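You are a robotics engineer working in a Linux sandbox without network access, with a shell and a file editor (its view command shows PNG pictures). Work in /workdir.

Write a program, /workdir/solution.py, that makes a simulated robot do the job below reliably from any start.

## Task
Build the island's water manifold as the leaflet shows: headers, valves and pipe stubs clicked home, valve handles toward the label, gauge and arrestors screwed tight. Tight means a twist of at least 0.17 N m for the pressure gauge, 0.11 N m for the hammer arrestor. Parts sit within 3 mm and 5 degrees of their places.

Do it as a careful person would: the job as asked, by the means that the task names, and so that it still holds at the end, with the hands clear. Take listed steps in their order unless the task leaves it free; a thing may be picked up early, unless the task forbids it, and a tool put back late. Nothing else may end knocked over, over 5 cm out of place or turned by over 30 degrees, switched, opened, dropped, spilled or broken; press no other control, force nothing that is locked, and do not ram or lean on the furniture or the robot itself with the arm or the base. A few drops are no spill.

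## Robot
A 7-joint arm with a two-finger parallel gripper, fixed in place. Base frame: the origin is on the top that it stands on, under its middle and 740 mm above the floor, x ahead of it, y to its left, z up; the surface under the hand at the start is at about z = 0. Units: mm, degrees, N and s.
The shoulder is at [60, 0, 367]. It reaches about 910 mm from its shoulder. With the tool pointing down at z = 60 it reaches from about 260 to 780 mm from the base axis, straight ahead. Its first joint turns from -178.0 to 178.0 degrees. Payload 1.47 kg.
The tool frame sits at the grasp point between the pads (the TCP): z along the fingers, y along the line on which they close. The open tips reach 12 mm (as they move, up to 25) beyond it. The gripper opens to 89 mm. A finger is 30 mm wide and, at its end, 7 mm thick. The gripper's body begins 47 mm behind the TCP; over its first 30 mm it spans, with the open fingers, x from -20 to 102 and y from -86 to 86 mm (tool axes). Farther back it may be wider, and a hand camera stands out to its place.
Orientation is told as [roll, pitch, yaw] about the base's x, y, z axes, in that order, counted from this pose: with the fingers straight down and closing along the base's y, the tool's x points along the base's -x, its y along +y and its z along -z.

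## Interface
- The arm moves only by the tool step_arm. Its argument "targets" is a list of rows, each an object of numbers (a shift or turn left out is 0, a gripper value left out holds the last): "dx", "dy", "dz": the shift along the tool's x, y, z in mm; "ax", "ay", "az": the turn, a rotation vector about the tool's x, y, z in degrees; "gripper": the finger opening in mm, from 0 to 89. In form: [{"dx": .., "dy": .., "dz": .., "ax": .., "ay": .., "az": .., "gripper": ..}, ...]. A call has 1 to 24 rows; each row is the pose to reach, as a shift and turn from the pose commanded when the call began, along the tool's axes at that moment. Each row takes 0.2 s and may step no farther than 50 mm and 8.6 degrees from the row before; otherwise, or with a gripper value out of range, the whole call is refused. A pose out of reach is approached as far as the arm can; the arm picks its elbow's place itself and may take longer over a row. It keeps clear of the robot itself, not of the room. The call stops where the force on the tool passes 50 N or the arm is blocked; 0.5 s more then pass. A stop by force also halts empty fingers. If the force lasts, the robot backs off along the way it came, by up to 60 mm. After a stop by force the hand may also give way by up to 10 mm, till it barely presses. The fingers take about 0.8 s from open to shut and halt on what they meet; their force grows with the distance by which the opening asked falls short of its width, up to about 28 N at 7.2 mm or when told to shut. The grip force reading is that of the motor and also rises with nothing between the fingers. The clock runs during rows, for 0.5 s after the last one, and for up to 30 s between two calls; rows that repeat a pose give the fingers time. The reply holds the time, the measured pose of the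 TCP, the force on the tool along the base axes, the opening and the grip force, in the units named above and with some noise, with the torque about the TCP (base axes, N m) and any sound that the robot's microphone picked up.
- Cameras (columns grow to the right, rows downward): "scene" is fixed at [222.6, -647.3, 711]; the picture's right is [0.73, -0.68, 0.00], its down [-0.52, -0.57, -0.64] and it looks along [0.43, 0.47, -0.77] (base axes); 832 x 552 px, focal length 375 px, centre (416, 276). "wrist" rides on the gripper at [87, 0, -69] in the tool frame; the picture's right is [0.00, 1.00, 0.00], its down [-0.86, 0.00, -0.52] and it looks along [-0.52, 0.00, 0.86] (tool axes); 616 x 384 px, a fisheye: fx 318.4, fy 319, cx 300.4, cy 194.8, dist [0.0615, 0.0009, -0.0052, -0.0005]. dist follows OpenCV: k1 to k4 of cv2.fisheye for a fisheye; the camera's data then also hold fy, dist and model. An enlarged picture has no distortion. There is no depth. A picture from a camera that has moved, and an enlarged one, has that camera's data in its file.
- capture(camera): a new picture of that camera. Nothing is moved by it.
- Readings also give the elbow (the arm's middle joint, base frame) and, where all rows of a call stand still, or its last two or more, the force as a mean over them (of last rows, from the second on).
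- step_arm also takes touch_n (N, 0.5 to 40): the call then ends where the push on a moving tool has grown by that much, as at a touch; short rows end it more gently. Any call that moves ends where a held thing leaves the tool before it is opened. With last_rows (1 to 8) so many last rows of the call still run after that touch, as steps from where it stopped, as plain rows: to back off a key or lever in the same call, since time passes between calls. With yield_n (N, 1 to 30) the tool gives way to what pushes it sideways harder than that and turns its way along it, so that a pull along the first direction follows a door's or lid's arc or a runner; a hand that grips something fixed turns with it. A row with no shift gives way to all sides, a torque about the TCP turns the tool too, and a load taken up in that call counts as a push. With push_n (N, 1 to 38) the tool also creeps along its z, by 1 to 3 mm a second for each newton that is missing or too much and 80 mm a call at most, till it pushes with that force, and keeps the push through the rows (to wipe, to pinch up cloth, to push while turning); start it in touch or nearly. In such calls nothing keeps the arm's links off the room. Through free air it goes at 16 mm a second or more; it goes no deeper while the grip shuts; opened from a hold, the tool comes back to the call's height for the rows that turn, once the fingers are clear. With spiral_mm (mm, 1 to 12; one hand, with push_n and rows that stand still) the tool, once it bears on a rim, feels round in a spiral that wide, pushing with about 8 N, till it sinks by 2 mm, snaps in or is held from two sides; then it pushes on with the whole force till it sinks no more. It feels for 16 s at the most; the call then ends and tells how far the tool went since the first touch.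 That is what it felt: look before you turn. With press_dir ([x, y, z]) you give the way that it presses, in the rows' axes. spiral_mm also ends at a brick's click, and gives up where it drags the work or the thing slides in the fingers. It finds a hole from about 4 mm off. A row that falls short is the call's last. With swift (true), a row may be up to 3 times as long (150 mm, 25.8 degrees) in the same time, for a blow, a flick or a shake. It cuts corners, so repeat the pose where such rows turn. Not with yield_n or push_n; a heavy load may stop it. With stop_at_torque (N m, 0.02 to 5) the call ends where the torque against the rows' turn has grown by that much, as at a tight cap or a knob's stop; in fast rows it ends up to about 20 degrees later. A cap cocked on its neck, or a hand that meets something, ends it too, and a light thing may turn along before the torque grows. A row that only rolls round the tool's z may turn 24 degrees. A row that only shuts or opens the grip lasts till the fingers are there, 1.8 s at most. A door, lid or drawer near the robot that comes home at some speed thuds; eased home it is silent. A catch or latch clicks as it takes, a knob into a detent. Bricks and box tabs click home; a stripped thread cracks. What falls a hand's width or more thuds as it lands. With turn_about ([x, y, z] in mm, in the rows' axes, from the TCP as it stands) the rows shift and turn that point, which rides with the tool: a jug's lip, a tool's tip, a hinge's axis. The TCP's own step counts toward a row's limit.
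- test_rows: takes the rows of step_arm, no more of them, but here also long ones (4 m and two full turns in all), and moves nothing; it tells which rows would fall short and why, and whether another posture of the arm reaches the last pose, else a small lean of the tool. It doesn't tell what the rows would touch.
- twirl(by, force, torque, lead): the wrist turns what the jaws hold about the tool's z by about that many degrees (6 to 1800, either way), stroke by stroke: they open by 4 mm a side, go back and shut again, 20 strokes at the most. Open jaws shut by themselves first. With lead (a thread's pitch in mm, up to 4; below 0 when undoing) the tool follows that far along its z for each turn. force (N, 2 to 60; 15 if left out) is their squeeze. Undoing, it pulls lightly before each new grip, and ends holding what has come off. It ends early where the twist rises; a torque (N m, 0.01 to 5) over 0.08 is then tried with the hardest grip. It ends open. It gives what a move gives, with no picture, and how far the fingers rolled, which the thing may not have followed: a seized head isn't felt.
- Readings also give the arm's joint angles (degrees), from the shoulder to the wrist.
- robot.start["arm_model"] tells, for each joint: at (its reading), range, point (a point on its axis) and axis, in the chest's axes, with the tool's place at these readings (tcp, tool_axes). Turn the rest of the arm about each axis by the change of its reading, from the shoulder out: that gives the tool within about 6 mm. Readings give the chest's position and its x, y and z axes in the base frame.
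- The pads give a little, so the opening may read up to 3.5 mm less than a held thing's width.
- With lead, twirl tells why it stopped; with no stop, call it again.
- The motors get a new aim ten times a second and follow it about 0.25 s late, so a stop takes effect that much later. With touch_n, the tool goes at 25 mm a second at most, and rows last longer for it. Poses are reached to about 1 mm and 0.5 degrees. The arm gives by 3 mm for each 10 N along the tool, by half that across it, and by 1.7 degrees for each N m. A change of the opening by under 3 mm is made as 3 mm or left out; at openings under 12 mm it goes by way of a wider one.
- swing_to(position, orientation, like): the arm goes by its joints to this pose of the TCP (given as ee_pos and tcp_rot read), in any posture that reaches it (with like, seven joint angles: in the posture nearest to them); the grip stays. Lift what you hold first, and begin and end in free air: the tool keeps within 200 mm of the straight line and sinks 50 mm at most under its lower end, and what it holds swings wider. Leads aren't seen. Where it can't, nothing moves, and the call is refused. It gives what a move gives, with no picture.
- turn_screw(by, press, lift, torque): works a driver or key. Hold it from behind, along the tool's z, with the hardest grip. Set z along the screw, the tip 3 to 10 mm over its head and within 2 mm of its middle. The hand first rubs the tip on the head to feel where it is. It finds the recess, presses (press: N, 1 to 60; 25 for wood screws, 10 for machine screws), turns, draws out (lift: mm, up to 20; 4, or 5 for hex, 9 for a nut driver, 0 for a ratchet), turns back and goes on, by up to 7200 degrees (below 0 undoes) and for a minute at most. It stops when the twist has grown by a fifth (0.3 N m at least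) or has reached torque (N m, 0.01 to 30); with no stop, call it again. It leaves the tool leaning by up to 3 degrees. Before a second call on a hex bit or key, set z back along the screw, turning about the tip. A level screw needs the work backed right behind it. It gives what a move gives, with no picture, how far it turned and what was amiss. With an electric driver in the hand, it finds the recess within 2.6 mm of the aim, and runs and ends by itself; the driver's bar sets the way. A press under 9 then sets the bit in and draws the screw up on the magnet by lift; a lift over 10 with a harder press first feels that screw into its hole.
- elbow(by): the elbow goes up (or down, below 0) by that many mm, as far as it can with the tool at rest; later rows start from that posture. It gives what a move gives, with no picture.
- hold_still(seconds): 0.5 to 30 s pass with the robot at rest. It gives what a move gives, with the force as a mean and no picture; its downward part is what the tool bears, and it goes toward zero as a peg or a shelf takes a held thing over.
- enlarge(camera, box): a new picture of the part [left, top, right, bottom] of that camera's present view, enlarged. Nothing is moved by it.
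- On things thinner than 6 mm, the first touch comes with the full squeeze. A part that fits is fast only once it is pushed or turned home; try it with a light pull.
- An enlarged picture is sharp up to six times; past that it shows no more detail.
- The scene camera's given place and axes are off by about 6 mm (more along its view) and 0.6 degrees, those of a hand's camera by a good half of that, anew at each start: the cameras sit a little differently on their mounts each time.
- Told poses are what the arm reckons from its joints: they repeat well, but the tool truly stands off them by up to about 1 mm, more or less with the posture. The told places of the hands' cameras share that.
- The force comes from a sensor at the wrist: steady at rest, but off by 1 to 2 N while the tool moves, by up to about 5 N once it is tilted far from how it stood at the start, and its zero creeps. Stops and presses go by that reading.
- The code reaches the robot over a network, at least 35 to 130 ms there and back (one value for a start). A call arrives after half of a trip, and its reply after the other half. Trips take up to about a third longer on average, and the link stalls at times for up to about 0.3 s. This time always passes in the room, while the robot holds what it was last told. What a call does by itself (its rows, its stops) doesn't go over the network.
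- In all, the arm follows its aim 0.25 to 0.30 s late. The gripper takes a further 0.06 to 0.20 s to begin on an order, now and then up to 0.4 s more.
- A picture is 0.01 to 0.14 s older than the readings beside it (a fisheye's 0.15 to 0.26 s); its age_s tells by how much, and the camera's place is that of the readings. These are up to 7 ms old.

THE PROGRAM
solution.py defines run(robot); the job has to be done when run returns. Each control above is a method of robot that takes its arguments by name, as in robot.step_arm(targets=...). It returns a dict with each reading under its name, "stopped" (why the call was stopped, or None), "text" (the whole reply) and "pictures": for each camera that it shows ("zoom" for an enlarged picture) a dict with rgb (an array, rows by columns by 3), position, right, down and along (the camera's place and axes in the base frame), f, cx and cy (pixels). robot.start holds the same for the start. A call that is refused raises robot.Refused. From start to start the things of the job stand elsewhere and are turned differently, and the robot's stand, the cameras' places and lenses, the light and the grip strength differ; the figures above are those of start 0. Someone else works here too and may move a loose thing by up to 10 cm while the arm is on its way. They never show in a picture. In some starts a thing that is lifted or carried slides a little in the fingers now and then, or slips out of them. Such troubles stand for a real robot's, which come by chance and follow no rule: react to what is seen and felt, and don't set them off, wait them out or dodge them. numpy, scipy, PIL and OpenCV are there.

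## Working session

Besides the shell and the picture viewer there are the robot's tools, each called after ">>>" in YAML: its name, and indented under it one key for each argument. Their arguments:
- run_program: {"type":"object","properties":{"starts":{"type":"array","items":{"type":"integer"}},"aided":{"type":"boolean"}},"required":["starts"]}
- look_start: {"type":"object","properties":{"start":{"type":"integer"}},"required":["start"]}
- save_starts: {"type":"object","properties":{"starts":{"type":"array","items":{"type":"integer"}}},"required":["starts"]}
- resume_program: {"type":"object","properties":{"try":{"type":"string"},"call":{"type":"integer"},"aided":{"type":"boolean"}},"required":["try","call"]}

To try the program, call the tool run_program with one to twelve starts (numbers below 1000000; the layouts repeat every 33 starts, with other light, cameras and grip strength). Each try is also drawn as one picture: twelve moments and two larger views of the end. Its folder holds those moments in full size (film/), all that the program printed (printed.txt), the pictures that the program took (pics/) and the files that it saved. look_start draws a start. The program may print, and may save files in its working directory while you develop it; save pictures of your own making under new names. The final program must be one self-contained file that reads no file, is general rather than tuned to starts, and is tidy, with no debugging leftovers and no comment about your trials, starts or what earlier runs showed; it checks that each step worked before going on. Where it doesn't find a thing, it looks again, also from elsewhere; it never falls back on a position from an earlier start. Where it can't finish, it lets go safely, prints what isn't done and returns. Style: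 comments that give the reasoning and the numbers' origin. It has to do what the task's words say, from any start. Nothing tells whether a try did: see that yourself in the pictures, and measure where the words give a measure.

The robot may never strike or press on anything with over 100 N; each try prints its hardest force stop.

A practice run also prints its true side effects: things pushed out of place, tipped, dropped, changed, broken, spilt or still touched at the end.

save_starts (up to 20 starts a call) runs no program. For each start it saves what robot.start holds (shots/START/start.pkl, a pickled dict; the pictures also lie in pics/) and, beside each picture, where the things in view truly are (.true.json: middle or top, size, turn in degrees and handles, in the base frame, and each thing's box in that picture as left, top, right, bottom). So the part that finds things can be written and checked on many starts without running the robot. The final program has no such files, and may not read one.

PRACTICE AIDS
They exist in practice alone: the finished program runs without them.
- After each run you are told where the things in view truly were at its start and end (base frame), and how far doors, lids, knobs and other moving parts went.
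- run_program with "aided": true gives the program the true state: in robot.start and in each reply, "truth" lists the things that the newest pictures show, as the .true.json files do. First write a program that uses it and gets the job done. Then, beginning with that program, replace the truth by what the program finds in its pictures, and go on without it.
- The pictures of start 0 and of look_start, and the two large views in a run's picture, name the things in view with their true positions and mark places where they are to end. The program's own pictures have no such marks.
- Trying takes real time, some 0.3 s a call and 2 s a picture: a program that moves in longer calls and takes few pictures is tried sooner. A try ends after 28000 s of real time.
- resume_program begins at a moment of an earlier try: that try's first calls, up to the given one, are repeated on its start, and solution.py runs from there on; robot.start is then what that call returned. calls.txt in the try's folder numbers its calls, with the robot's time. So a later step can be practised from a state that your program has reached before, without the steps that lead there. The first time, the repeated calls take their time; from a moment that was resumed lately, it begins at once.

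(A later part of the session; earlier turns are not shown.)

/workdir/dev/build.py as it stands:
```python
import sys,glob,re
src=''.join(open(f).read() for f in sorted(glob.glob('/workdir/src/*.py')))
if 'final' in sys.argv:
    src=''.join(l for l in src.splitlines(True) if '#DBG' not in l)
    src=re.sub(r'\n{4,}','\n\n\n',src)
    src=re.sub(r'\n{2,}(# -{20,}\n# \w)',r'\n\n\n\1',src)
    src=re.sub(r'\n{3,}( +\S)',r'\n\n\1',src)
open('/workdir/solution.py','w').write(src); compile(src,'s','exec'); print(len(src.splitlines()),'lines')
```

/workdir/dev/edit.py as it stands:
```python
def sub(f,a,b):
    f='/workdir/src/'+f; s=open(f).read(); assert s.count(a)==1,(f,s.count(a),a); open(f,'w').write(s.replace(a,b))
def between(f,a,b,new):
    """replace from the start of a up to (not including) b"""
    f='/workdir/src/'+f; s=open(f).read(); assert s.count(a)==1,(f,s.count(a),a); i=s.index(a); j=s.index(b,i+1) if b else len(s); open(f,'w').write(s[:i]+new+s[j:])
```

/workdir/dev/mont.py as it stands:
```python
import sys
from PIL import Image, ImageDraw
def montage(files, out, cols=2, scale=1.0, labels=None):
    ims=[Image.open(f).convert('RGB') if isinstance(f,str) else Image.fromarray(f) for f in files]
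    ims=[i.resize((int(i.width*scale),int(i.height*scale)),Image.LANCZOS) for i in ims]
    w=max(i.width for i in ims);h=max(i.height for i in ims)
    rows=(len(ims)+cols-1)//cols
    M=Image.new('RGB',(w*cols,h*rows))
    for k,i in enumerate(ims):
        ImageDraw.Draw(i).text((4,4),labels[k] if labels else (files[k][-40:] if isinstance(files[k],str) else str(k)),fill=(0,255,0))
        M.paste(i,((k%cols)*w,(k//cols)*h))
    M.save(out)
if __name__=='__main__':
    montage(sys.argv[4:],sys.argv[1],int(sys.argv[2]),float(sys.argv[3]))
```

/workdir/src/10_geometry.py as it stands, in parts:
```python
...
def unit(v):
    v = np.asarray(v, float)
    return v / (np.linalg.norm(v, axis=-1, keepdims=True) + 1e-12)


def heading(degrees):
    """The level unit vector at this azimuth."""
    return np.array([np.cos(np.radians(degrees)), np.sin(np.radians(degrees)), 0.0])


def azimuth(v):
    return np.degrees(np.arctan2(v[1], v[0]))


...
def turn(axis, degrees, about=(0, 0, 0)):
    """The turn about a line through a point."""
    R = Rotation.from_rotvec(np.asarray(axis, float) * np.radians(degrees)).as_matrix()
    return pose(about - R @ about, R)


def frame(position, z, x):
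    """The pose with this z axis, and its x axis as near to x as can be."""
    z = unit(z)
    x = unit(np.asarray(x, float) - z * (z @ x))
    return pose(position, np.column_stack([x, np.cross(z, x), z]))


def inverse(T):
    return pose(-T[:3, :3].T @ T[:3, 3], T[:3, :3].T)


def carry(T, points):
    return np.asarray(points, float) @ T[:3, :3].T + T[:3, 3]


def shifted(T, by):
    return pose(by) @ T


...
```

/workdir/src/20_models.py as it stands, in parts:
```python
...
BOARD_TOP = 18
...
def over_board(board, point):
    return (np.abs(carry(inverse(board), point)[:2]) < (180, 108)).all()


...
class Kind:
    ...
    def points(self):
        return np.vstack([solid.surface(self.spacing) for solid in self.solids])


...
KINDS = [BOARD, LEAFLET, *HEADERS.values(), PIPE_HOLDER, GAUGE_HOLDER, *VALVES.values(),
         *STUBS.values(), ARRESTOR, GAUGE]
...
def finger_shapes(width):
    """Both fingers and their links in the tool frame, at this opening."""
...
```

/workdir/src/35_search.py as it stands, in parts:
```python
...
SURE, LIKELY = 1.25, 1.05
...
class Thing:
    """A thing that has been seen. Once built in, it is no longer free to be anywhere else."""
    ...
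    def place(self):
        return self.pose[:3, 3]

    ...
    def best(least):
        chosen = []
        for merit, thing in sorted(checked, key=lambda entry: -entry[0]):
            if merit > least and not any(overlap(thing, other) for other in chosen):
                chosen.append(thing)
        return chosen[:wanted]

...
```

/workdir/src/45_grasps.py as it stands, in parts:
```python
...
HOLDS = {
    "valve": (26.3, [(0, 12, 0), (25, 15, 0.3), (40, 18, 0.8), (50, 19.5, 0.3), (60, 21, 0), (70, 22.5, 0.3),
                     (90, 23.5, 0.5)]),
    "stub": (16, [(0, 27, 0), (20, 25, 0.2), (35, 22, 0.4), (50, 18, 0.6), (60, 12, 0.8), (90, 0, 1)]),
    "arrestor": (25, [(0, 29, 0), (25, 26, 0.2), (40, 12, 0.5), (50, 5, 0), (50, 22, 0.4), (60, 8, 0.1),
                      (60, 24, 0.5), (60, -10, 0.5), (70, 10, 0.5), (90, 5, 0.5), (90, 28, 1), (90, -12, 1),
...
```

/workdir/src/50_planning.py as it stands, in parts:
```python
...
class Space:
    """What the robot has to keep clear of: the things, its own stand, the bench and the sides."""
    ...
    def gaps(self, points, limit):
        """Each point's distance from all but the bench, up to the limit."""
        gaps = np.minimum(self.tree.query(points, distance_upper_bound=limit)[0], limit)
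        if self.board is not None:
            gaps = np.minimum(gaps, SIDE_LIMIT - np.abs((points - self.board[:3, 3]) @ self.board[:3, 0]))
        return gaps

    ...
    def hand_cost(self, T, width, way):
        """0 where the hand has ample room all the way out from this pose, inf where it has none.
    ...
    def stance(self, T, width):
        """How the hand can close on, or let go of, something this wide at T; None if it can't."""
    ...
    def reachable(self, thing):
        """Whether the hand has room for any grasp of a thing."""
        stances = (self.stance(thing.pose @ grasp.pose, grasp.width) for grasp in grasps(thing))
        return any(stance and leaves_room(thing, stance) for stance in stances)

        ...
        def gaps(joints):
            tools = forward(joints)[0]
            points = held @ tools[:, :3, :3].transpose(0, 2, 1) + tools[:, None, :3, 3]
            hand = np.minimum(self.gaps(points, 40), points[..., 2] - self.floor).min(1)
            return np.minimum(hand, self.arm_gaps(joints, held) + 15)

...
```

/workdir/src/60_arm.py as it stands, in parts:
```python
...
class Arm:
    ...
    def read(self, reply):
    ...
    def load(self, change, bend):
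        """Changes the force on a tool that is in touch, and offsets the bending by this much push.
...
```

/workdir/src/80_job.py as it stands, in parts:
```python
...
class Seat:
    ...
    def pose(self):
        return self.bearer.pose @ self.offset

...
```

```bash
cd /workdir && cut -c1-190 runs/052_start135312/log.txt | grep -v "insert\|sight\|measure\|spin\|lean" | head -90
```

```text
stage 0.86
  pick blue stub [ 255.5 -674.7   48. ] alone d=[-0.1 -0.2 -0. ] r=[ 0.  -0.  -1.9] both d=[-0. -0.  0.] r=[-0.  -0.  -0.1]
  gripped 16.00 of 16 aim [ 0.3  0.1 -0.2] F [-0.9  0.  -0. ] tilt 0.08 open 22
blue stub candidate [ 258.1 -283.4   66. ] [0. 0. 1.] 0.44 0.88
blue stub candidate [ 254.  -329.3   66. ] [-0. -0.  1.] 0.39 0.78
blue stub candidate [ 256.5 -305.5   66. ] [-0.  0.  1.] 0.27 0.68
found blue stub 1 of 1 [ 258. -283.   66.]
SETBACK blue stub something is no longer where it was t 1569.30
blue stub candidate [ 259.2 -276.8   66. ] [-0.  0.  1.] 0.52 0.73
blue stub candidate [ 254.5 -323.7   66. ] [ 0. -0.  1.] 0.53 0.88
blue stub candidate [ 258.1 -295.2   66. ] [-0. -0.  1.] 0.21 0.69
found blue stub 1 of 1 [ 255. -324.   66.]
SETBACK blue stub something is no longer where it was t 1577.40
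blue stub candidate [ 257.8 -286.4   66. ] [0. 0. 1.] 0.44 0.81
blue stub candidate [ 253.8 -332.9   66. ] [-0. -0.  1.] 0.50 0.65
blue stub candidate [ 255.4 -311.4   66. ] [0. 0. 1.] 0.26 0.66
found blue stub 1 of 1 [ 258. -286.   66.]
SETBACK blue stub something is no longer where it was t 1586.00
blue stub candidate [ 258.6 -278.    66. ] [-0.  0.  1.] 0.45 0.63
blue stub candidate [ 253.8 -324.6   66. ] [ 0. -0.  1.] 0.49 0.75
blue stub candidate [ 257.1 -300.    66. ] [-0. -0.  1.] 0.26 0.66
found blue stub 1 of 1 [ 254. -325.   66.]
SETBACK blue stub something is no longer where it was t 1593.60
blue stub candidate [ 257.5 -287.1   66. ] [0. 0. 1.] 0.47 0.69
blue stub candidate [ 253.7 -333.5   66. ] [-0. -0.  1.] 0.47 0.53
blue stub candidate [ 255.5 -314.4   66. ] [-0.  0.  1.] 0.21 0.54
found blue stub 1 of 1 [ 258. -287.   66.]
SETBACK blue stub something is no longer where it was t 1602.00
blue stub candidate [ 258.8 -278.1   66. ] [-0.  0.  1.] 0.47 0.50
blue stub candidate [ 253.9 -325.1   66. ] [ 0. -0.  1.] 0.55 0.65
blue stub candidate [ 256.7 -301.1   66. ] [ 0. -0.  1.] 0.21 0.64
found blue stub 1 of 1 [ 254. -325.   66.]
SETBACK blue stub something is no longer where it was t 1609.80
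blue stub candidate [ 257.5 -287.2   66. ] [0. 0. 1.] 0.50 0.57
blue stub candidate [ 252.9 -333.5   66. ] [-0. -0.  1.] 0.45 0.41
blue stub candidate [ 255.3 -316.6   66. ] [-0.  0.  1.] 0.26 0.30
blue stub candidate [ 256.  -308.5   66. ] [0. 0. 1.] 0.26 0.67
found blue stub 1 of 1 [ 258. -287.   66.]
SETBACK blue stub something is no longer where it was t 1618.20
blue stub candidate [ 258.6 -278.2   66. ] [-0.  0.  1.] 0.49 0.41
blue stub candidate [ 253.7 -324.8   66. ] [ 0. -0.  1.] 0.52 0.53
blue stub candidate [ 257.5 -298.2   66. ] [-0. -0.  1.] 0.32 0.67
blue stub candidate [ 255.3 -305.9   25.6] [0.1 1.  0. ] 0.99 1.00
blue stub candidate [ 259.1 -277.8   58. ] [-0.  0.  1.] 0.53 0.74
blue stub candidate [ 253.6 -326.2   58. ] [ 0. -0.  1.] 0.49 0.55
found blue stub 1 of 1 [ 255. -306.   26.]
plan blue stub [ 255.3 -306.1   25.9] None t 1626.50
  layover None
SETBACK blue stub the hand can't get at the blue stub t 1626.50
plan blue stub [ 255.3 -306.2   25.9] None t 1647.80
  layover None
SETBACK blue stub the hand can't get at the blue stub t 1647.80
plan blue stub [ 255.3 -306.3   25.9] None t 1669.70
  layover None
SETBACK blue stub the hand can't get at the blue stub t 1669.70
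plan blue stub [ 255.3 -306.2   25.9] None t 1690.50
  layover None
SETBACK blue stub the hand can't get at the blue stub t 1690.50
plan blue stub [ 255.3 -306.2   25.9] None t 1710.40
  layover None
SETBACK blue stub the hand can't get at the blue stub t 1710.40
plan blue stub [ 255.3 -306.2   25.9] None t 1730.60
  layover None
SETBACK blue stub the hand can't get at the blue stub t 1730.60
plan blue stub [ 355.8 -684.2   48. ] 0.77 t 1762.20
  pick blue stub [ 353.8 -683.    47.8] alone d=[-2.   1.5 -0.1] r=[-0.3 -0.1 -0.2] both d=[-2.   1.2 -0.1] r=[-0.2  0.  -1.1]
  gripped 16.00 of 16 aim [-0.1 -0.1  0.2] F [-1.3  0.2  0.9] tilt 19.83 open 22
  hold blue stub still 79.60 0.63 d=[-0.2  0.8  0.8] r=[0.8 0.4 0. ]
  hold blue stub slid 87.03 0.74 d=[-0.4  1.7  4.3] r=[-2.  -0.6 -0. ]
   ! 1826.10 step_arm  {'heard': 'snap'}
  pushed d=[-0.3 -1.   0.6] r=[-0.3 -0.3 -0. ] [ 0.4 -2.  17.8] 1
DONE blue stub t 1861.70 cpu 158.45
plan red stub [ 305.9 -680.4   48. ] 0.73 t 1877.20
  pick red stub [ 303.7 -679.1   47.9] alone d=[-2.3  1.4 -0.1] r=[-0.1 -0.  -1.8] both d=[-2.3  1.3 -0.1] r=[ 0.   0.1 -3.6]
  gripped 16.00 of 16 aim [-0.1 -0.1 -0.2] F [-1.1 -0.6  0.8] tilt 20.03 open 22
  hold red stub still 82.34 0.71 d=[-1.   1.   0.5] r=[ 0.3  1.2 -0. ]
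  hold red stub slid 84.58 0.73 d=[-4.9  1.8 -1.2] r=[-0.5 -2.4 -0. ]
   ! 1939.60 step_arm  {'heard': 'snap'}
  pushed d=[-0.  -0.6  0.3] r=[-0.6 -0.1  0.1] [ 1.4 -0.8 18.7] 1
DONE red stub t 1967.70 cpu 185.70
plan red stub [ 405.7 -687.1   48. ] 0.75 t 1977.80
  pick red stub [ 403.6 -686.6   47.9] alone d=[-2.1  0.5 -0.1] r=[-0.  -0.  -0.9] both d=[-2.1  0.5 -0.1] r=[-0.   0.1 -2. ]
  gripped 15.60 of 16 aim [-0.2 -0.7  0.1] F [-1.1 -0.6  0.7] tilt 20.03 open 22
  hold red stub still 91.41 0.97 d=[-0.5  1.7  0.3] r=[ 1.2  1.1 -0. ]
   ! 2029.20 step_arm  {'heard': 'snap'}
  pushed d=[0.1 0.1 0.6] r=[-0.4 -0.2  0.3] [ 0.2 -1.2 12.8] 1
DONE red stub t 2055.20 cpu 200.04
END t 2063.10 cpu 200.19 MB 184
```

```bash
cd /workdir && cat src/35_search.py; ls runs/052_start135312; cat dev/lib.py | head -80
```

```text
# ---------------------------------------------------------------------------------------------
# Finding things
# ---------------------------------------------------------------------------------------------

PAIRS = 64  # of probes for each thing: enough for its smallest patch of colour to get a few
BENCH = (680, 500)  # what lies farther than this from the board's middle is off the bench
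# Support and likeness add up to 1.3 or more for a thing in plain view, and under 1 for look-alikes.
SURE, LIKELY = 1.25, 1.05


@functools.cache
def probes(kind, rest, lean):
    """Pairs of points, one on a material and one just off it, as a slanting look would see them.

    lean is the look's slope in quarters. Returns the materials' numbers and points in the kind's
    own frame: first all inner ones, then all outer ones.
    """
    look = inverse(kind.rests[rest]) @ frame((0, 0, 0), (lean[0] / 4, lean[1] / 4, -1), X)
    corners = carry(inverse(look), kind.corners)
    gap = max(3.5, kind.radius / 18)
    step = np.sqrt(np.ptp(corners[:, 0]) * np.ptp(corners[:, 1])) / 40
    low, high = corners.min(0) - gap - 3 * step, corners.max(0) + gap + 3 * step
    grid = np.stack(np.meshgrid(np.arange(low[0], high[0], step), np.arange(low[1], high[1], step),
                                [low[2]], indexing="ij"), -1)[:, :, 0]
    depth, piece = first_hit([(kind.solids, inverse(look))], grid.reshape(-1, 3), Z[None])
    seen = np.array([solid.colour for solid in kind.solids] + [""])[piece].reshape(grid.shape[:2])
    groups = []
    for number, material in enumerate(MATERIALS):
        if (seen == material).sum() < 6:
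            continue
        inset, nearest = distance_transform_edt(seen == material, return_indices=True)
        inner = np.argwhere((inset >= min(gap / 2 / step + 0.5, 0.7 * inset.max()))
                            & (inset <= 2 * gap / step))
        rim = nearest[:, inner[:, 0], inner[:, 1]].T
        outer = np.rint(rim + unit(rim - inner) * (gap / step - 0.5)).astype(int)
        keep = seen[tuple(outer.T)] != material
        level = depth.reshape(seen.shape)[tuple(inner.T)][:, None] * Z
        groups.append(np.column_stack([np.full(len(inner), number), grid[tuple(inner.T)] + level,
                                       grid[tuple(outer.T)] + level])[keep])
    # Small patches tell much for their size, so each material counts by the root of its area.
    shares = np.concatenate([np.full(len(group), max(1, len(group)) ** -0.5) for group in groups])
    chosen = np.vstack(groups)[np.random.default_rng(0).choice(len(shares), PAIRS, p=shares / shares.sum())]
    return np.tile(chosen[:, 0].astype(int), 2), carry(look, np.vstack([chosen[:, 1:4], chosen[:, 4:]]))


def probe_pixels(view, kind, T):
    """The materials and pixels of the probes for a thing at this pose."""
    rest = int(np.argmax([R[2, :3] @ T[2, :3] for R in kind.rests]))
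    ray = kind.rests[rest][:3, :3] @ T[:3, :3].T @ (T[:3, 3] - view.eye)
    lean = np.clip(np.rint(4 * ray[:2] / max(-ray[2], 1)), -6, 6)
    materials, points = probes(kind, rest, tuple(lean))
    return materials, view.pixels(carry(T, points))


def contrasts(maps, materials, pixels):
    """For each pair: how much more the inner pixel shows the material. NaN where one is hidden."""
    at = np.clip(np.rint(pixels).astype(int), 0, np.array(maps.shape[:0:-1]) - 1)
    values = maps[materials, at[..., 1], at[..., 0]]
    return np.clip(values[..., :PAIRS] - values[..., PAIRS:], 0, 1)


def likeness(views, kind, T):
    """How well (0 to 1) the views show the thing there, and how much of it the best one takes in."""
    totals, weights, best = np.zeros(len(MATERIALS)), np.full(len(MATERIALS), 1e-9), 0.0
    for view in views:
        materials, pixels = probe_pixels(view, kind, T)
        values = contrasts(view.maps, materials, pixels)
        seen = np.isfinite(values)
        nearness = (400 / np.linalg.norm(T[:3, 3] - view.eye)) ** 4
        np.add.at(totals, materials[:PAIRS][seen], nearness * values[seen])
        np.add.at(weights, materials[:PAIRS][seen], nearness)
        best = max(best, seen.mean())
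    # A look-alike mostly lacks one of the materials, so the weakest of the main ones counts extra.
    weakest = (totals / weights)[weights > 0.12 * weights.sum()].min()
    return 0.7 * totals.sum() / weights.sum() + 0.3 * weakest, best


def sweep(view, kind, rest, level, free):
    """Tries a resting thing at all free pixels and turns. Returns the best (score, pose) pairs."""
    R = kind.rests[rest]
    above = carry(R, kind.solids[0].middle) + 400 * Z
    key = kind.solids[first_hit([(kind.solids, R)], above, -Z[None])[1][0]]
    key = kind.solids[0] if key.colour == "plain" else key
    anchor = carry(R, key.middle)
    size = kind.radius * view.focal[0] / view.eye[2]  # in pixels
    stride = max(2, int(size / 28))
    shown = view.maps[MATERIALS.index(key.colour)]
    shown = np.nan_to_num(shown, nan=np.nanmedian(shown))
    if key.colour in ("white", "black"):
        shown = shown - cv2.blur(shown, (int(4 * size),) * 2)
    free = free & (cv2.dilate(shown, np.ones((5, 5))) > 0.4)  # spread over glare and print
    seeds = np.argwhere(free[::stride, ::stride])[:, ::-1] * stride
    step = np.clip(500 / kind.radius, 4, 12)
    yaws = [0] if kind.round and abs(R[2, 2]) > 0.99 else np.arange(0, 360, step)
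    turned = [turn(Z, yaw) @ shifted(R, -anchor) for yaw in yaws]
    tiles = seeds // (20 * min(stride, 3)) @ [1, 1000]
    found = []
    for tile in np.unique(tiles):
        own = seeds[tiles == tile]
        place = view.on_level(own.mean(0), level + anchor[2])
        materials, pixels = zip(*[probe_pixels(view, kind, shifted(T, place)) for T in turned])
        values = contrasts(view.maps, np.array(materials), pixels + (own - own.mean(0))[:, None, None])
        scores = np.nan_to_num(values, nan=0.2).mean(-1)
        places = view.on_level(own, level + anchor[2])
        for _ in range(2):
            seed, yaw = np.unravel_index(scores.argmax(), scores.shape)
            found.append((scores[seed, yaw], shifted(turned[yaw], places[seed])))
            scores[np.linalg.norm(places - places[seed], axis=1) < 20] = 0
    # The bar is low, so that things in shadow or half hidden stay in; the fit decides on them.
    return [entry for entry in found if entry[0] > 0.27]


def sweep_leaflet(views, board):
    """The best (score, pose) pairs for the leaflet, which faces the work from behind the board.

    It is too large for one view and too printed for the probes, but its sheet has a pale margin.
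    """
    sheet = LEAFLET.solids[0].corners[[0, 4, 6, 2]]
    sides = np.roll(sheet, -1, 0) - sheet
    rim = (sheet + np.linspace(0.04, 0.96, PAIRS // 4)[:, None, None] * sides).reshape(-1, 3)
    inward = np.tile(7 * unit(np.roll(sides, -1, 0)), (PAIRS // 4, 1))
    places = carry(board, list(itertools.product(range(-240, 241, 10), range(120, 341, 10), [-BOARD_TOP])))
    found = []
    for yaw in azimuth(board[:3, 0]) + np.arange(-30, 31, 2):
        points = places[:, None] + carry(turn(Z, yaw), np.vstack([rim + inward, rim - inward]))
        pale = [contrasts(view.maps, MATERIALS.index("white"), view.pixels(points)) for view in views]
        scores = np.nansum(pale, (0, 2))
        found += [(scores[k] / PAIRS, pose(places[k]) @ turn(Z, yaw)) for k in scores.argsort()[-5:]]
    return found


def resting_freedoms(kind, T, slack=1.0):
    """A thing slides and turns on its surface; slack lets it go farther, lean or lie higher."""
    middle = T[:3, 3]
    lean = slack * 60 / kind.radius
    freedoms = [(X, None, 5 * slack), (Y, None, 5 * slack), (Z, None, slack * 40 / kind.radius),
                (Z, middle, 10), (X, middle, lean), (Y, middle, lean)]
    return freedoms + ([(T[:3, 2], middle, 8 * slack)] if kind.name == "valve" else [])


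class Thing:
    """A thing that has been seen. Once built in, it is no longer free to be anywhere else."""

    def __init__(self, kind, T, built=False):
        self.kind, self.pose, self.built = kind, T, built
        self.clicked, self.presses = False, 0
        self.mishaps = 0  # each one changes the next choice of grasp and of view

    @property
    def body(self):
        return self.kind.solids, self.pose

    @property
    def place(self):
        return self.pose[:3, 3]

    @property
    def points(self):
        return carry(self.pose, self.kind.points)

    def gap(self, points):
        """How far each point lies outside the thing."""
        own = carry(inverse(self.pose), points)
        return np.min([solid.outside(own) for solid in self.kind.solids], axis=0)


def neighbours(things, kind, T):
    """The bodies that are near enough to hide a part of a thing at this pose."""
    return [thing.body for thing in things
            if np.linalg.norm(thing.place - T[:3, 3]) < thing.kind.radius + kind.radius + 60
            or thing.kind is LEAFLET]


def overlap(one, other):
    """Whether a piece of one lies in the other. Stubs do stand in their holder."""
    cores = carry(one.pose, [solid.middle for solid in one.kind.solids])
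    return other.gap(cores).min() < 1 and (one.kind.name, other.kind) != ("stub", PIPE_HOLDER)


def alike(kind, A, B):
    """Whether two poses show the same thing lying the same way."""
    here, there = (carry(T, [solid.middle for solid in kind.solids]) for T in (A, B))
    apart = np.linalg.norm(here[:, None] - there, axis=2).min(1).max()
    return apart < max(10, kind.radius / 8) and abs(abs(A[2, 2]) - abs(B[2, 2])) < 0.3


def best_views(views, kind, T, count):
    def worth(view):
        return likeness([view], kind, T)[1] ** 2 * view.focal[0] / np.linalg.norm(T[:3, 3] - view.eye)
    return sorted(views, key=worth, reverse=True)[:count]


def possible(kind, T, known):
    """Whether a thing can lie there: on the bench; a stub at its holder's height just where that stands."""
    def within(other_kind, half_sizes):
        return [(np.abs(carry(inverse(thing.pose), T[:3, 3])[:2]) < half_sizes).all()
                for thing in known if thing.kind is other_kind]

    raised = abs(T[2, 3] - kind.rests[0][2, 3]) < 4
    fits_holder = kind.name != "stub" or all(inside == raised for inside in within(PIPE_HOLDER, (125, 25)))
    return fits_holder and all(within(BOARD, BENCH))


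def locate(views, kind, known, wanted, least=LIKELY, phantoms=()):
    """Finds up to so many more things of this kind. The views have the known ones struck out.

    Phantoms are things that a close look has not borne out; a find like them counts for less.
    """
    boards = [thing for thing in known if thing.kind is BOARD]
    checked = []

    def swept(rests):
        if kind is LEAFLET:
            yield from sweep_leaflet(views, boards[0].pose)
            return
        for view in views:
            on_board = view.covered([board.body for board in boards])
            for rest in rests:
                yield from sweep(view, kind, rest, 0, view.unexplained & ~on_board)
                yield from sweep(view, kind, rest, BOARD_TOP, view.unexplained & on_board)

    def check(rests):
        candidates = [entry for entry in swept(rests) if possible(kind, entry[1], known)]
        candidates.sort(key=lambda entry: -entry[0] - likeness(views, kind, entry[1])[0])
        tried = []
        for _, T in candidates:
            if any(overlap(Thing(kind, T), thing) for thing in known) or any(alike(kind, T, old) for old in tried):
                continue
            fitted, met = fit(best_views(views, kind, T, 3), kind.solids, T, resting_freedoms(kind, T),
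                              max(6, kind.radius / 12), neighbours(known, kind, T))
            tried.append(T)
            doubt = 0.12 * sum(phantom.kind is kind and alike(kind, fitted, phantom.pose) for phantom in phantoms)
            doubt -= 0.2 * (kind is LEAFLET)  # its print takes this much from its likeness
            checked.append((met + likeness(views, kind, fitted)[0] - doubt, Thing(kind, fitted)))
            note(kind, "candidate", fitted[:3, 3], fitted[:3, 2], round(met, 2), round(checked[-1][0] - met, 2))  #DBG
            if len(tried) >= (wanted + 2 if len(best(SURE)) == wanted else 3 * wanted + 6):
                break

    def best(least):
        chosen = []
        for merit, thing in sorted(checked, key=lambda entry: -entry[0]):
            if merit > least and not any(overlap(thing, other) for other in chosen):
                chosen.append(thing)
        return chosen[:wanted]

    check(range(kind.usual))
    if len(best(LIKELY)) < wanted and len(kind.rests) > kind.usual:
        check(range(kind.usual, len(kind.rests)))
    found = best(least)
    for view in views:
        view.strike_out(found)
    return found


def in_view(view, thing, others):
    """The share of a thing that a view takes in, with nothing else in front of it."""
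    points = thing.points[::len(thing.kind.points) // 80]
    depths = np.linalg.norm(points - view.eye, axis=1)
    nearer = first_hit(others + view.hiders, view.eye, unit(points - view.eye))[0] < depths - 2
    return (view.shows(view.pixels(points)) & ~nearer).mean()


def at_rest(kind, T, level):
    """The pose nearest to T in which the thing rests on a surface at this height."""
    def unlike(rest):
        tipped = abs(rest[2, 2] - T[2, 2]) if kind.round else angle_between(rest[2, :3], T[2, :3]) / 57
        return tipped + abs(level + rest[2, 3] - T[2, 3]) / 100

    rest = min(kind.rests + [rest @ END_OVER_END for rest in kind.rests if kind.two_ended], key=unlike)
    lengthwise = 2 if abs(rest[2, 2]) < 0.9 else 0
    yaw = azimuth(T[:3, lengthwise]) - azimuth(rest[:3, lengthwise])
    return pose((*T[:2, 3], level)) @ turn(Z, yaw) @ rest


def rim_length(views, solids, T, others, lenient=False):
    """How much of the outline the views show. Unlike the share, it doesn't favour a pose that hides much."""
    return sum(Outline(view, solids, T, others, lenient).search(1.5).matched(T) for view in views)


def seek_handle(views, kind, T, freedoms, others):
    """A valve's pose, with the handle sought by itself: it is small beside the body, and may point anywhere."""
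    body, handle = kind.solids[:3], kind.solids[3:]
    T = fit(views, body, T, freedoms, 6, others + [(handle, T)])[0]
    spins = range(0, 360, 5 if abs(T[2, 2]) > 0.9 else 180)
    poses = [T @ turn(Z, spin) if abs(T[2, 2]) > 0.9 else turn(Z, spin, T[:3, 3]) @ T for spin in spins]
    lengths = [rim_length(views, handle, turned, others + [(body, T)], True) for turned in poses]
    # Where the handle is hidden, chance decides; so it takes a clear gain to overrule what was thought.
    return poses[np.argmax(lengths) if max(lengths) > 1.1 * lengths[0] + 8 else 0]


def refit(views, thing, others, level):
    """A loose thing's pose and support: resting on this level, unless it clearly leans on something."""
    kind, start = thing.kind, thing.pose
    if kind.name == "valve":
        start = seek_handle(views, kind, start, resting_freedoms(kind, start, 0.5), others)
    T = at_rest(kind, start, level)
    flat, flat_met = fit(views, kind.solids, T, resting_freedoms(kind, T, 0.5), 7, others)
    if flat_met > 0.62 and abs(T[2, 3] - thing.place[2]) < 3:
        return flat, flat_met
    tipped, met = fit(views, kind.solids, start, resting_freedoms(kind, start, 4), 7, others)
    above_bench = carry(tipped, kind.corners)[:, 2].min() > level - 2
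    return (tipped, met) if above_bench and met > flat_met + 0.15 else (flat, flat_met)


def refit_built(views, kind, T, others):
    """The pose and support of a part that should be at T, in its seat."""
    middle = T[:3, 3]
    freedoms = [(X, None, 2), (Y, None, 2), (Z, None, 2), (X, middle, 1), (Y, middle, 1), (Z, middle, 0.3)]
    if kind.name == "header":
        # One that has missed its clips lies on their lips, somewhat along them.
        starts = [T @ pose(shift) for shift in ((0, 0, 0), (-7, 0, 6), (7, 0, 6))]
        fits = [fit(views, kind.solids, start, freedoms, 6, others) for start in starts]
        return max(fits, key=lambda entry: entry[1])
    if kind.name == "stub":
        # It has some 3 degrees of play about its foot.
        freedoms = [(axis, None, 1) for axis in (X, Y, Z)] + [(axis, middle - Z * 40, 3) for axis in (X, Y)]
    if kind.name != "valve":
        return fit(views, kind.solids, T, freedoms, 6, others)
    T = seek_handle(views, kind, T, freedoms, others)
    others = others + [(kind.solids[:3], T)]
    freedoms = [(T[:3, 2], T[:3, 3], 5), (X, None, 1), (Y, None, 1), (Z, None, 1)]
    T = fit(views, kind.solids[3:], T, freedoms, 2.5, others, True)[0]
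    # The handle's bar is the proof, as a stub may hide the body. In full view it has some 40 points.
    return T, support([Outline(view, kind.solids[4:], T, others).search(1.5) for view in views], T, 35)


def refit_held(views, kind, T, width, others):
    """The pose of a part in the fingers that should be at T, or None if it can't be made out.

    Between the pads it can slide, tip about the closing line, and roll about its own axis. The
    first view is the wrist's, which looks along the plane of these moves and hardly sees depth.
    """
    across, closing, along = views[0].carrier[:3, :3].T
    pads = carry(views[0].carrier, Z * (fingertip(width) - 8))
    lengthwise = 0 if kind.name == "header" else 2

    def attempt(start, slack):
        freedoms = [(across, None, slack), (along, None, slack), (closing, None, 0.5),
                    (closing, pads, 1.5 * slack), (across, pads, 0.3), (along, pads, 0.3)]
        rolling = [] if kind.round else [(start[:3, lengthwise], start[:3, 3], slack)]
        fitted, share = fit(views, kind.solids, start, freedoms + rolling, 2.5 * slack, others, True)
        return rim_length(views, kind.solids, fitted, others, True), share, fitted

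    (length, share, fitted), least = attempt(T, 1), 0.33
    note("  hold", kind, "still", length, share, off(T, fitted))  #DBG
    if share < 0.72:
        ahead, aside = T[:3, lengthwise], np.cross(closing, T[:3, lengthwise])
        starts = [turn(closing, tip, pads) @ shifted(T, ahead * slide)
                  for tip, slide in itertools.product((0, -12, 12, -26, 26), (0, -8, 8))]
        starts += [shifted(T, np.array([ahead, aside]).T @ heading(bearing)[:2] * slide)
                   for slide, step in ((7, 60), (14, 45)) for bearing in range(90, 450, step)]
        slid = max((attempt(start, 3) for start in starts), key=lambda entry: entry[0])
        note("  hold", kind, "slid", *slid[:2], off(T, slid[2]))  #DBG
        # The freer fit always gains a little by chance; a true slide gains half as much again.
        if slid[0] > 1.2 * length + 15:
            length, share, fitted = attempt(slid[2], 2)
            least = 0.6  # among so many tries, a wrong one may reach a half
    if share < least:
        return None
    # The pictures and the plan of the grasp are each good to about 0.7 mm.
    moved = np.linalg.norm(carry(fitted, kind.corners) - carry(T, kind.corners), axis=1).mean()
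    return blend(T, fitted, 0.5 + 0.5 * ramp(moved, 1.5, 3.5))


def bench_grey(pictures):
    """The camera's colour cast, from the grey bench that fills most of the pictures' middles."""
    rgb = np.vstack([cv2.blur(np.float32(rgb), (5, 5))[60:-60:4, 120:-120:4].reshape(-1, 3)
                     for rgb in pictures])
    rgb = rgb[(rgb.min(1) > 35) & (rgb.max(1) < 235)]
    tints = rgb / rgb.mean(1, keepdims=True)
    grey = np.ones(3)
    for spread in (0.4, 0.25, 0.15, 0.1):
        grey = np.median(tints[np.ptp(tints / grey, axis=1) < spread], axis=0)
    return grey
calls.txt
film
film.png
fits.pkl
fits.txt
log.txt
pics
printed.txt
solution.py
state_1561.0.pkl
state_1570.9.pkl
state_1579.0.pkl
state_1587.6.pkl
state_1595.2.pkl
state_1603.6.pkl
state_1611.4.pkl
state_1619.8.pkl
state_1626.5.pkl
state_1647.8.pkl
state_1669.7.pkl
state_1690.5.pkl
state_1710.4.pkl
state_1730.6.pkl
state_1861.7.pkl
state_1967.7.pkl
trace.txt
import sys,glob,json,pickle,os
sys.path.insert(0,'/workdir/dev')
import numpy as np
from PIL import Image
from mont import montage
np.set_printoptions(precision=2,suppress=True,linewidth=170)
for _f in sorted(glob.glob('/workdir/src/*.py')):
    exec(compile(open(_f).read(),_f,'exec'))
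def load(path):
    path=path[:-4] if path.endswith('.png') else path
    d=json.load(open(path+'.json')); d['rgb']=np.array(Image.open(path+'.png').convert('RGB'))
    if 'dist' in d: d['dist']=np.array(d['dist'])
    return d
def fixpose(f): return pose(f[:3],Rotation.from_rotvec(f[3:6],degrees=True).as_matrix())
def draw(view,things,im=None,scale=1,reach=1.5,colour=None):
    if im is None: im=cv2.resize(np.uint8(np.clip(view.rgb,0,255)),None,fx=scale,fy=scale,interpolation=cv2.INTER_CUBIC)
    for solids,T in things:
        o=Outline(view,solids,T).search(reach)
        if not len(o.points): continue
        good=(o.strength>.5)&(abs(o.misfit(T))<np.maximum(.8,1.3/o.scale))
        for p,g in zip((o.expected+.5)*scale-.5,good): cv2.circle(im,(int(p[0]*8),int(p[1]*8)),8 if view.bend is None else 4,colour or ((0,255,0) if g else (255,0,255)),-1,cv2.LINE_AA,3)
    return im
def ortho(s,O,U,V,ur,vr,sc,grid=10):
    u=np.arange(ur[0],ur[1],1/sc);v=np.arange(vr[1],vr[0],-1/sc)
    P=np.array(O)+u[None,:,None]*np.array(U)+v[:,None,None]*np.array(V)
    m=s.pixels(P).astype(np.float32); im=np.uint8(np.clip(cv2.remap(s.rgb,m[...,0],m[...,1],cv2.INTER_CUBIC),0,255))
    if grid:
        o=im.copy()
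        for g in np.arange(np.ceil(ur[0]/grid)*grid,ur[1],grid): x=int(round((g-ur[0])*sc)); cv2.line(o,(x,0),(x,len(v)),(0,255,0),1)
        for g in np.arange(np.ceil(vr[0]/grid)*grid,vr[1],grid): y=int(round((vr[1]-g)*sc)); cv2.line(o,(0,y),(len(u),y),(0,255,0),1)
        im=cv2.addWeighted(im,.7,o,.3,0); k=max(1,int(np.ceil(35/(grid*sc))))*grid
        for g in np.arange(np.ceil(ur[0]/k)*k,ur[1],k): cv2.putText(im,f'{g:.0f}',(int((g-ur[0])*sc)+1,len(v)-3),0,.4,(255,255,0))
        for g in np.arange(np.ceil(vr[0]/k)*k,vr[1],k): cv2.putText(im,f'{g:.0f}',(1,int((vr[1]-g)*sc)-1),0,.4,(255,255,0))
    return im
def shapefit(views,build,par,place,pp,doubts=None,reaches=(4,3,2,1.5,1.5),mountfree=False,log=True):
    """fit shape parameters (dict) and pose parameters (array; place(pp)->T, may set view poses)"""
    from scipy.optimize import least_squares
    keys=list(par); x0=np.r_[[par[k] for k in keys],pp]; x=x0.copy(); n=len(keys)
    for r in reaches:
        S=build(dict(zip(keys,x[:n]))); T=place(x[n:])
        os_=[Outline(v,S,T).search(r) for v in views]
        C=np.vstack([s.corners for s in S]); D=[]
        for i in range(n):
            y=x[:n].copy(); y[i]+=.01; D.append((np.vstack([s.corners for s in build(dict(zip(keys,y)))])-C)/.01)
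        D=np.array(D); own=np.concatenate([[i]*len(s.corners) for i,s in enumerate(S)]); col=np.array([S[i].colour for i in own])
        M=[]
        for o in os_:
            m=np.zeros((n,len(o.points),3))
            for j,p in enumerate(o.points):
                best=(9,)
                for i,s in enumerate(S):
                    if s.colour!=o.palette[j] or abs((s.planes[:,:3]@p+s.planes[:,3]).max())>.05: continue
                    idx=np.where(own==i)[0]; d=C[idx]-p; L=np.linalg.norm(d,axis=1)+1e-9; c=(d/L[:,None])@(d/L[:,None]).T
                    a,b=np.unravel_index(c.argmin(),c.shape)
                    if c[a,b]<best[0]: best=(c[a,b],idx[a],idx[b],L[b]/(L[a]+L[b]))
                if len(best)>1: m[:,j]=D[:,best[1]]*best[3]+D[:,best[2]]*(1-best[3])
            M.append(m)
        base=[o.points.copy() for o in os_]; xb=x.copy()
        def res(y):
            T=place(y[n:]); out=[]
            for o,b,m in zip(os_,base,M):
                o.points=b+np.tensordot(y[:n]-xb[:n],m,1); out.append(o.misfit(T)*np.sqrt(o.weights*o.strength*np.minimum(1,o.scale/2)))
            return np.concatenate(out+[(y-x0)*.03])
        s=least_squares(res,x,loss='cauchy',f_scale=r/6); x=s.x
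    print({k:round(float(v),2) for k,v in zip(keys,x[:n])},x[n:],'support',round(support(os_,place(x[n:])),2),'med',np.median(abs(s.fun[s.fun!=0])).round(3))
    return build(dict(zip(keys,x[:n]))),place(x[n:]),x[n:]
def truth(s):
    out={}
    for c in ('scene','wrist'):
        d=json.load(open(f'/workdir/shots/{s%33}/pics/000_{c}.true.json'))
        for t in d['things']: out[(t['name'],tuple(t['centre']))]=t
    return list(out.values())
def survey_pics(run): return [load(f) for f in sorted(glob.glob(f'/workdir/runs/{run}/pics/*_wrist.png'))[1:7]]
MOUNT=pose([87,0,-69],np.c_[[0,1,0],[-.856,0,-.517],[-.517,0,.856]])
def mkview(p,mount=np.eye(4),grey=np.ones(3),w=88,tool=None):
    if tool is None:
        told=pose(p['position'],Rotation.from_matrix(np.c_[p['right'],p['down'],p['along']]).as_matrix()); tool=told@inverse(MOUNT)
    return View(p,tool,mount,grey,[(finger_shapes(w),tool),(STAND,np.eye(4))])
COL={'blue':(60,110,255),'red':(230,40,40),'copper':(200,110,60),'brass':(220,190,60),'wood':(190,160,110),'white':(240,240,240),'black':(20,20,20),'plain':(150,150,150)}
def topdown(things,extra=(),x=(-150,850),y=(-900,800),sc=0.45,title=''):
```

```bash
cd /workdir && export OMP_NUM_THREADS=1 OPENBLAS_NUM_THREADS=1 && cat > /tmp/dr.py <<'EOF'
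import sys,pickle
sys.argv=['x']
exec(open('/workdir/dev/channel.py').read().split("if __name__")[0])
np.set_printoptions(precision=1,suppress=True,linewidth=200)
d=pickle.load(open('/workdir/runs/052_start135312/state_1647.8.pkl','rb'))
things=[Thing(KINDS[i],T,b) for i,T,b,c in d['things']]
board=things[0]
for t in things: print(t.kind,t.built,carry(inverse(board.pose),t.place),board.pose[:3,:3].T@t.pose[:3,2]*10)
thing=things[-1]; self=Space(things[:-1])
axis, top = unit(thing.pose[:3, 2] * (1, 1, 0)), thing.place + Z * HOLDS[thing.kind.name][0] / 2
upper = thing.points[thing.points[:, 2] > thing.place[2]]
for count, way in itertools.product(range(1, 12), (axis, -axis)):
    shifts = 15 * np.arange(count + 1)[:, None] * way
    g=self.gaps(upper + shifts[1:, None], 2).min()
    if g<2: print(' ',count,way@board.pose[:3,0],'gap',g); continue
    if not self.reachable(Thing(thing.kind, shifted(thing.pose, shifts[-1]))): print(' ',count,way@board.pose[:3,0],'unreach'); continue
    res=[]
    hands = [(0, 0), (180, 0), *itertools.product((90, 270), (0, -9, 9))]
    for ahead, tilt, (roll, aside) in itertools.product((0.7, 0, -0.7), (0, 20, 40, 55), hands):
        spot = top + way * ahead * thing.kind.corners[:, 2].max() + np.cross(Z, way) * aside
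        if over_board(self.board, top) != over_board(self.board, spot + shifts[-1] + 8 * way): continue
        T = turn(np.cross(Z, way), tilt) @ frame((0, 0, 0), -Z, heading(azimuth(way) + roll))
        tips = carry(T, np.vstack([solid.corners for solid in finger_shapes(0)[:2]]))
        T = shifted(T, spot - tips[tips[:, 2] < tips[:, 2].min() + 0.5].mean(0))
        res.append((ahead,tilt,roll,aside,''.join('o' if self.hand_cost(shifted(T,s),0,unit(Z-T[:3,1]*T[2,1]))<np.inf else 'x' for s in shifts),''.join('o' if self.stance(shifted(T,s),-6) else 'x' for s in shifts)))
    print(' ',count,way@board.pose[:3,0],sorted(res,key=lambda r:-r[4].count('o'))[:8])
    if count>5: break
EOF
time dev/py /tmp/dr.py
```

```text
board True [0. 0. 0.] [-0.  0. 10.]
leaflet False [ 47.8 220.5 -17.8] [ 0. -0. 10.]
blue header True [ -6.9 -40.4  24. ] [-0.  0. 10.]
red header True [30.1 60.1 24. ] [-0.  0. 10.]
pipe holder False [424.   99.6 -17.9] [ 0.  0. 10.]
gauge holder False [-473.4  -36.1  -17.8] [-0. -0. 10.]
blue valve True [124.1 -40.4  75. ] [-0.  0. 10.]
blue valve True [  4.1 -40.4  75. ] [-0.  0. 10.]
blue valve True [ 64.1 -40.4  75. ] [-0.  0. 10.]
red valve True [64.1 60.1 75. ] [-0.  0. 10.]
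red valve True [124.1  60.1  75. ] [-0.  0. 10.]
blue stub True [  4.1 -40.4 125. ] [-0.  0. 10.]
blue stub False [422.7  99.5  30.2] [-0.  0. 10.]
red stub False [422.1  50.5  30.2] [-0.  0. 10.]
red stub False [425.9 148.9  30.2] [-0.  0. 10.]
arrestor True [-53.9  60.1  91. ] [-0.  0. 10.]
arrestor True [-53.9 -40.4  91. ] [-0.  0. 10.]
gauge True [-123.9  -40.4   67.5] [-0.  0. 10.]
blue stub False [47.6  1.   8.1] [-10.   1.   0.]
  1 -0.9950993393076042 unreach
  1 0.9950993393076042 unreach
  2 -0.9950993393076042 unreach
  2 0.9950993393076042 gap 1.4903991917139674
  3 -0.9950993393076042 unreach
  3 0.9950993393076042 gap 1.4554975265023058
  4 -0.9950993393076042 unreach
  4 0.9950993393076042 gap 1.443691070374467
  5 -0.9950993393076042 unreach
  5 0.9950993393076042 gap 1.443691070374467
  6 -0.9950993393076042 unreach
  6 0.9950993393076042 gap 1.443691070374467
  7 -0.9950993393076042 unreach
  7 0.9950993393076042 gap 1.443691070374467
  8 -0.9950993393076042 unreach
  8 0.9950993393076042 gap 1.443691070374467
  9 -0.9950993393076042 [(0.7, 20, 270, 0, 'xxxxxxoooo', 'xxxxxxoooo'), (0.7, 20, 90, 0, 'xxxxxxxooo', 'xxxxxxxooo'), (0.7, 40, 270, 0, 'xxxxxxxooo', 'xxxxxxxooo'), (0.7, 40, 270, -9, 'xxxxxxxooo', 'xxxxxxxooo'), (0.7, 55, 90, 0, 'xxxxxxxooo', 'xxxxxxxooo'), (0.7, 55, 270, 0, 'xxxxxxxooo', 'xxxxxxxooo'), (0.7, 55, 270, -9, 'xxxxxxxooo', 'xxxxxxxooo'), (-0.7, 0, 90, -9, 'oooxxxxxxx', 'oooxxxxxxx')]
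real	0m12.373s
user	0m12.272s
sys	0m0.058s
```

```bash
cd /workdir && export OMP_NUM_THREADS=1 OPENBLAS_NUM_THREADS=1 && cat > /tmp/e.py <<'EOF'
from edit import *
between('50_planning.py','''        axis, top = unit(thing.pose[:3, 2] * (1, 1, 0)), thing.place''','''                if over_board(self.board, top)''','''        axis, top = unit(thing.pose[:3, 2] * (1, 1, 0)), thing.place + Z * HOLDS[thing.kind.name][0] / 2
        upper = thing.points[thing.points[:, 2] > thing.place[2]]
        lines = [line for line in (self.board[:3, 0], axis) if abs(line @ axis) > 0.85]  # along the headers first
        for count, way in itertools.product(range(1, 12), [side * line for line in lines for side in (1, -1)]):
            shifts = 15 * np.arange(count + 1)[:, None] * way
            if (self.gaps(upper + shifts[1:, None], 1).min() < 1
                    or not self.reachable(Thing(thing.kind, shifted(thing.pose, shifts[-1])))):
                continue
            front, options = axis * np.sign(axis @ way) * thing.kind.corners[:, 2].max(), []
            # Drawn by its front it runs straightest; but pressed past the board's edge, it would tip.
            # Where the tips' 30 mm lie across it, they need not bear on it with their middle.
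            hands = [(0, 0), (180, 0), *itertools.product((90, 270), (0, -9, 9))]
            for ahead, tilt, (roll, aside) in itertools.product((0.7, 0, -0.7), (0, 20, 40, 55), hands):
                spot = top + ahead * front + aside * np.cross(Z, way)
''')
sub('35_search.py','''    raised = abs(T[2, 3] - kind.rests[0][2, 3]) < 4
''','''    raised = any(abs(T[2, 3] - level - kind.rests[0][2, 3]) < 4 for level in (0, BOARD_TOP))
''')
sub('35_search.py','''    if len(best(LIKELY)) < wanted and len(kind.rests) > kind.usual:
''','''    fallen = any(phantom.kind is kind for phantom in phantoms)  # it may then rest in any way
    if (fallen or len(best(LIKELY)) < wanted) and len(kind.rests) > kind.usual:
''')
EOF
cat dev/edit.py; dev/py /tmp/e.py; grep -n "def dragging" -A 36 src/50_planning.py
```

```text
def sub(f,a,b):
    f='/workdir/src/'+f; s=open(f).read(); assert s.count(a)==1,(f,s.count(a),a); open(f,'w').write(s.replace(a,b))
def between(f,a,b,new):
    """replace from the start of a up to (not including) b"""
    f='/workdir/src/'+f; s=open(f).read(); assert s.count(a)==1,(f,s.count(a),a); i=s.index(a); j=s.index(b,i+1) if b else len(s); open(f,'w').write(s[:i]+new+s[j:])
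199:    def dragging(self, thing):
200-        """For sliding a part lengthwise out of a gap, as that between the headers; returns what rolling does.
201-
202-        The shut fingertips need less room than a grasp, since they only come down to the part's top.
203-        """
204-        if thing.kind.name not in HOLDS or thing.kind is GAUGE or abs(thing.pose[2, 2]) > 0.2:
205-            return None
206-        axis, top = unit(thing.pose[:3, 2] * (1, 1, 0)), thing.place + Z * HOLDS[thing.kind.name][0] / 2
207-        upper = thing.points[thing.points[:, 2] > thing.place[2]]
208-        lines = [line for line in (self.board[:3, 0], axis) if abs(line @ axis) > 0.85]  # along the headers first
209-        for count, way in itertools.product(range(1, 12), [side * line for line in lines for side in (1, -1)]):
210-            shifts = 15 * np.arange(count + 1)[:, None] * way
211-            if (self.gaps(upper + shifts[1:, None], 1).min() < 1
212-                    or not self.reachable(Thing(thing.kind, shifted(thing.pose, shifts[-1])))):
213-                continue
214-            front, options = axis * np.sign(axis @ way) * thing.kind.corners[:, 2].max(), []
215-            # Drawn by its front it runs straightest; but pressed past the board's edge, it would tip.
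216-            # Where the tips' 30 mm lie across it, they need not bear on it with their middle.
217-            hands = [(0, 0), (180, 0), *itertools.product((90, 270), (0, -9, 9))]
218-            for ahead, tilt, (roll, aside) in itertools.product((0.7, 0, -0.7), (0, 20, 40, 55), hands):
219-                spot = top + ahead * front + aside * np.cross(Z, way)
220-                if over_board(self.board, top) != over_board(self.board, spot + shifts[-1] + 8 * way):
221-                    continue
222-                T = turn(np.cross(Z, way), tilt) @ frame((0, 0, 0), -Z, heading(azimuth(way) + roll))
223-                tips = carry(T, np.vstack([solid.corners for solid in finger_shapes(0)[:2]]))
224-                T = shifted(T, spot - tips[tips[:, 2] < tips[:, 2].min() + 0.5].mean(0))
225-                stances = list(itertools.takewhile(bool, (self.stance(shifted(T, shift), -6) for shift in shifts)))
226-                if len(stances) == len(shifts):
227-                    cost = max(stance.cost for stance in stances) + tilt / 30 + abs(aside) / 20 - ahead
228-                    options.append((cost, stances[0]))
229-            if options:
230-                return min(options, key=lambda entry: entry[0])[1], shifts[-1], shifts[-1]
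231-        return None
232-
233-    def stroke(self, T, width):
234-        """For screwing in what the tool holds at T: (start pose, posture above it, angle) or None."""
235-        opening = round(width + 10)
```

```bash
cd /workdir && python3 dev/build.py
```

```text
2793 lines
```

>>> resume_program:
  try: "050_start135312"
  call: 998

```text
start 135312: the program ran to its end; ended at 2956 s after 648 calls; force stops 0; side effects: none; picture: runs/053_start135312/film.png
truly, at the start (base frame, mm): cold header middle [294.0, 7.0, 31.0], turned -2.0 degrees; hot header middle [330.0, 89.0, 31.0], turned -8.0 degrees; hammer arrestor middle [253.0, -23.0, 12.0], turned -92.0 degrees; hammer arrestor middle [274.0, 265.0, 13.0], turned 131.0 degrees; pressure gauge middle [445.0, -132.0, 26.0], turned 97.0 degrees; blue valve middle [198.0, -511.0, 13.0], turned 178.0 degrees; blue valve middle [485.0, -578.0, 13.0], turned -124.0 degrees; blue valve middle [50.0, -645.0, 13.0], turned -77.0 degrees; red valve middle [59.0, -565.0, 13.0], turned -177.0 degrees; red valve middle [401.0, -401.0, 13.0], turned -84.0 degrees; blue pipe stub middle [256.0, -677.0, 48.0], turned -94.0 degrees; blue pipe stub middle [355.0, -685.0, 48.0], turned -94.0 degrees; blue pipe stub middle [455.0, -692.0, 48.0], turned -94.0 degrees; red pipe stub middle [306.0, -681.0, 48.0], turned -94.0 degrees; red pipe stub middle [405.0, -688.0, 48.0], turned -94.0 degrees
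truly, at the end (base frame, mm): cold header middle [215.0, -254.0, 52.0], turned -90.0 degrees; hot header middle [315.0, -290.0, 52.0], turned -90.0 degrees; hammer arrestor middle [215.0, -207.0, 109.0], turned 47.0 degrees; hammer arrestor middle [315.0, -207.0, 109.0], turned -54.0 degrees; pressure gauge middle [215.0, -137.0, 86.0], turned -150.0 degrees; blue valve middle [207.0, -265.0, 93.0], turned -89.0 degrees; blue valve middle [208.0, -385.0, 93.0], turned -90.0 degrees; blue valve middle [207.0, -325.0, 94.0], turned -91.0 degrees; red valve middle [307.0, -325.0, 93.0], turned -91.0 degrees; red valve middle [307.0, -385.0, 93.0], turned -91.0 degrees; blue pipe stub middle [255.0, -316.0, 26.0], turned -6.0 degrees; blue pipe stub middle [355.0, -685.0, 48.0], turned -94.0 degrees; blue pipe stub middle [215.0, -265.0, 143.0], turned 82.0 degrees; red pipe stub middle [315.0, -325.0, 143.0], turned 108.0 degrees; red pipe stub middle [315.0, -384.0, 143.0], turned 124.0 degrees; manifold leaflet middle [571.0, -308.0, 133.0], turned -90.0 degrees
[True, True, True, True, True, True, True, True, True, True, True, False, False, True, True]
```

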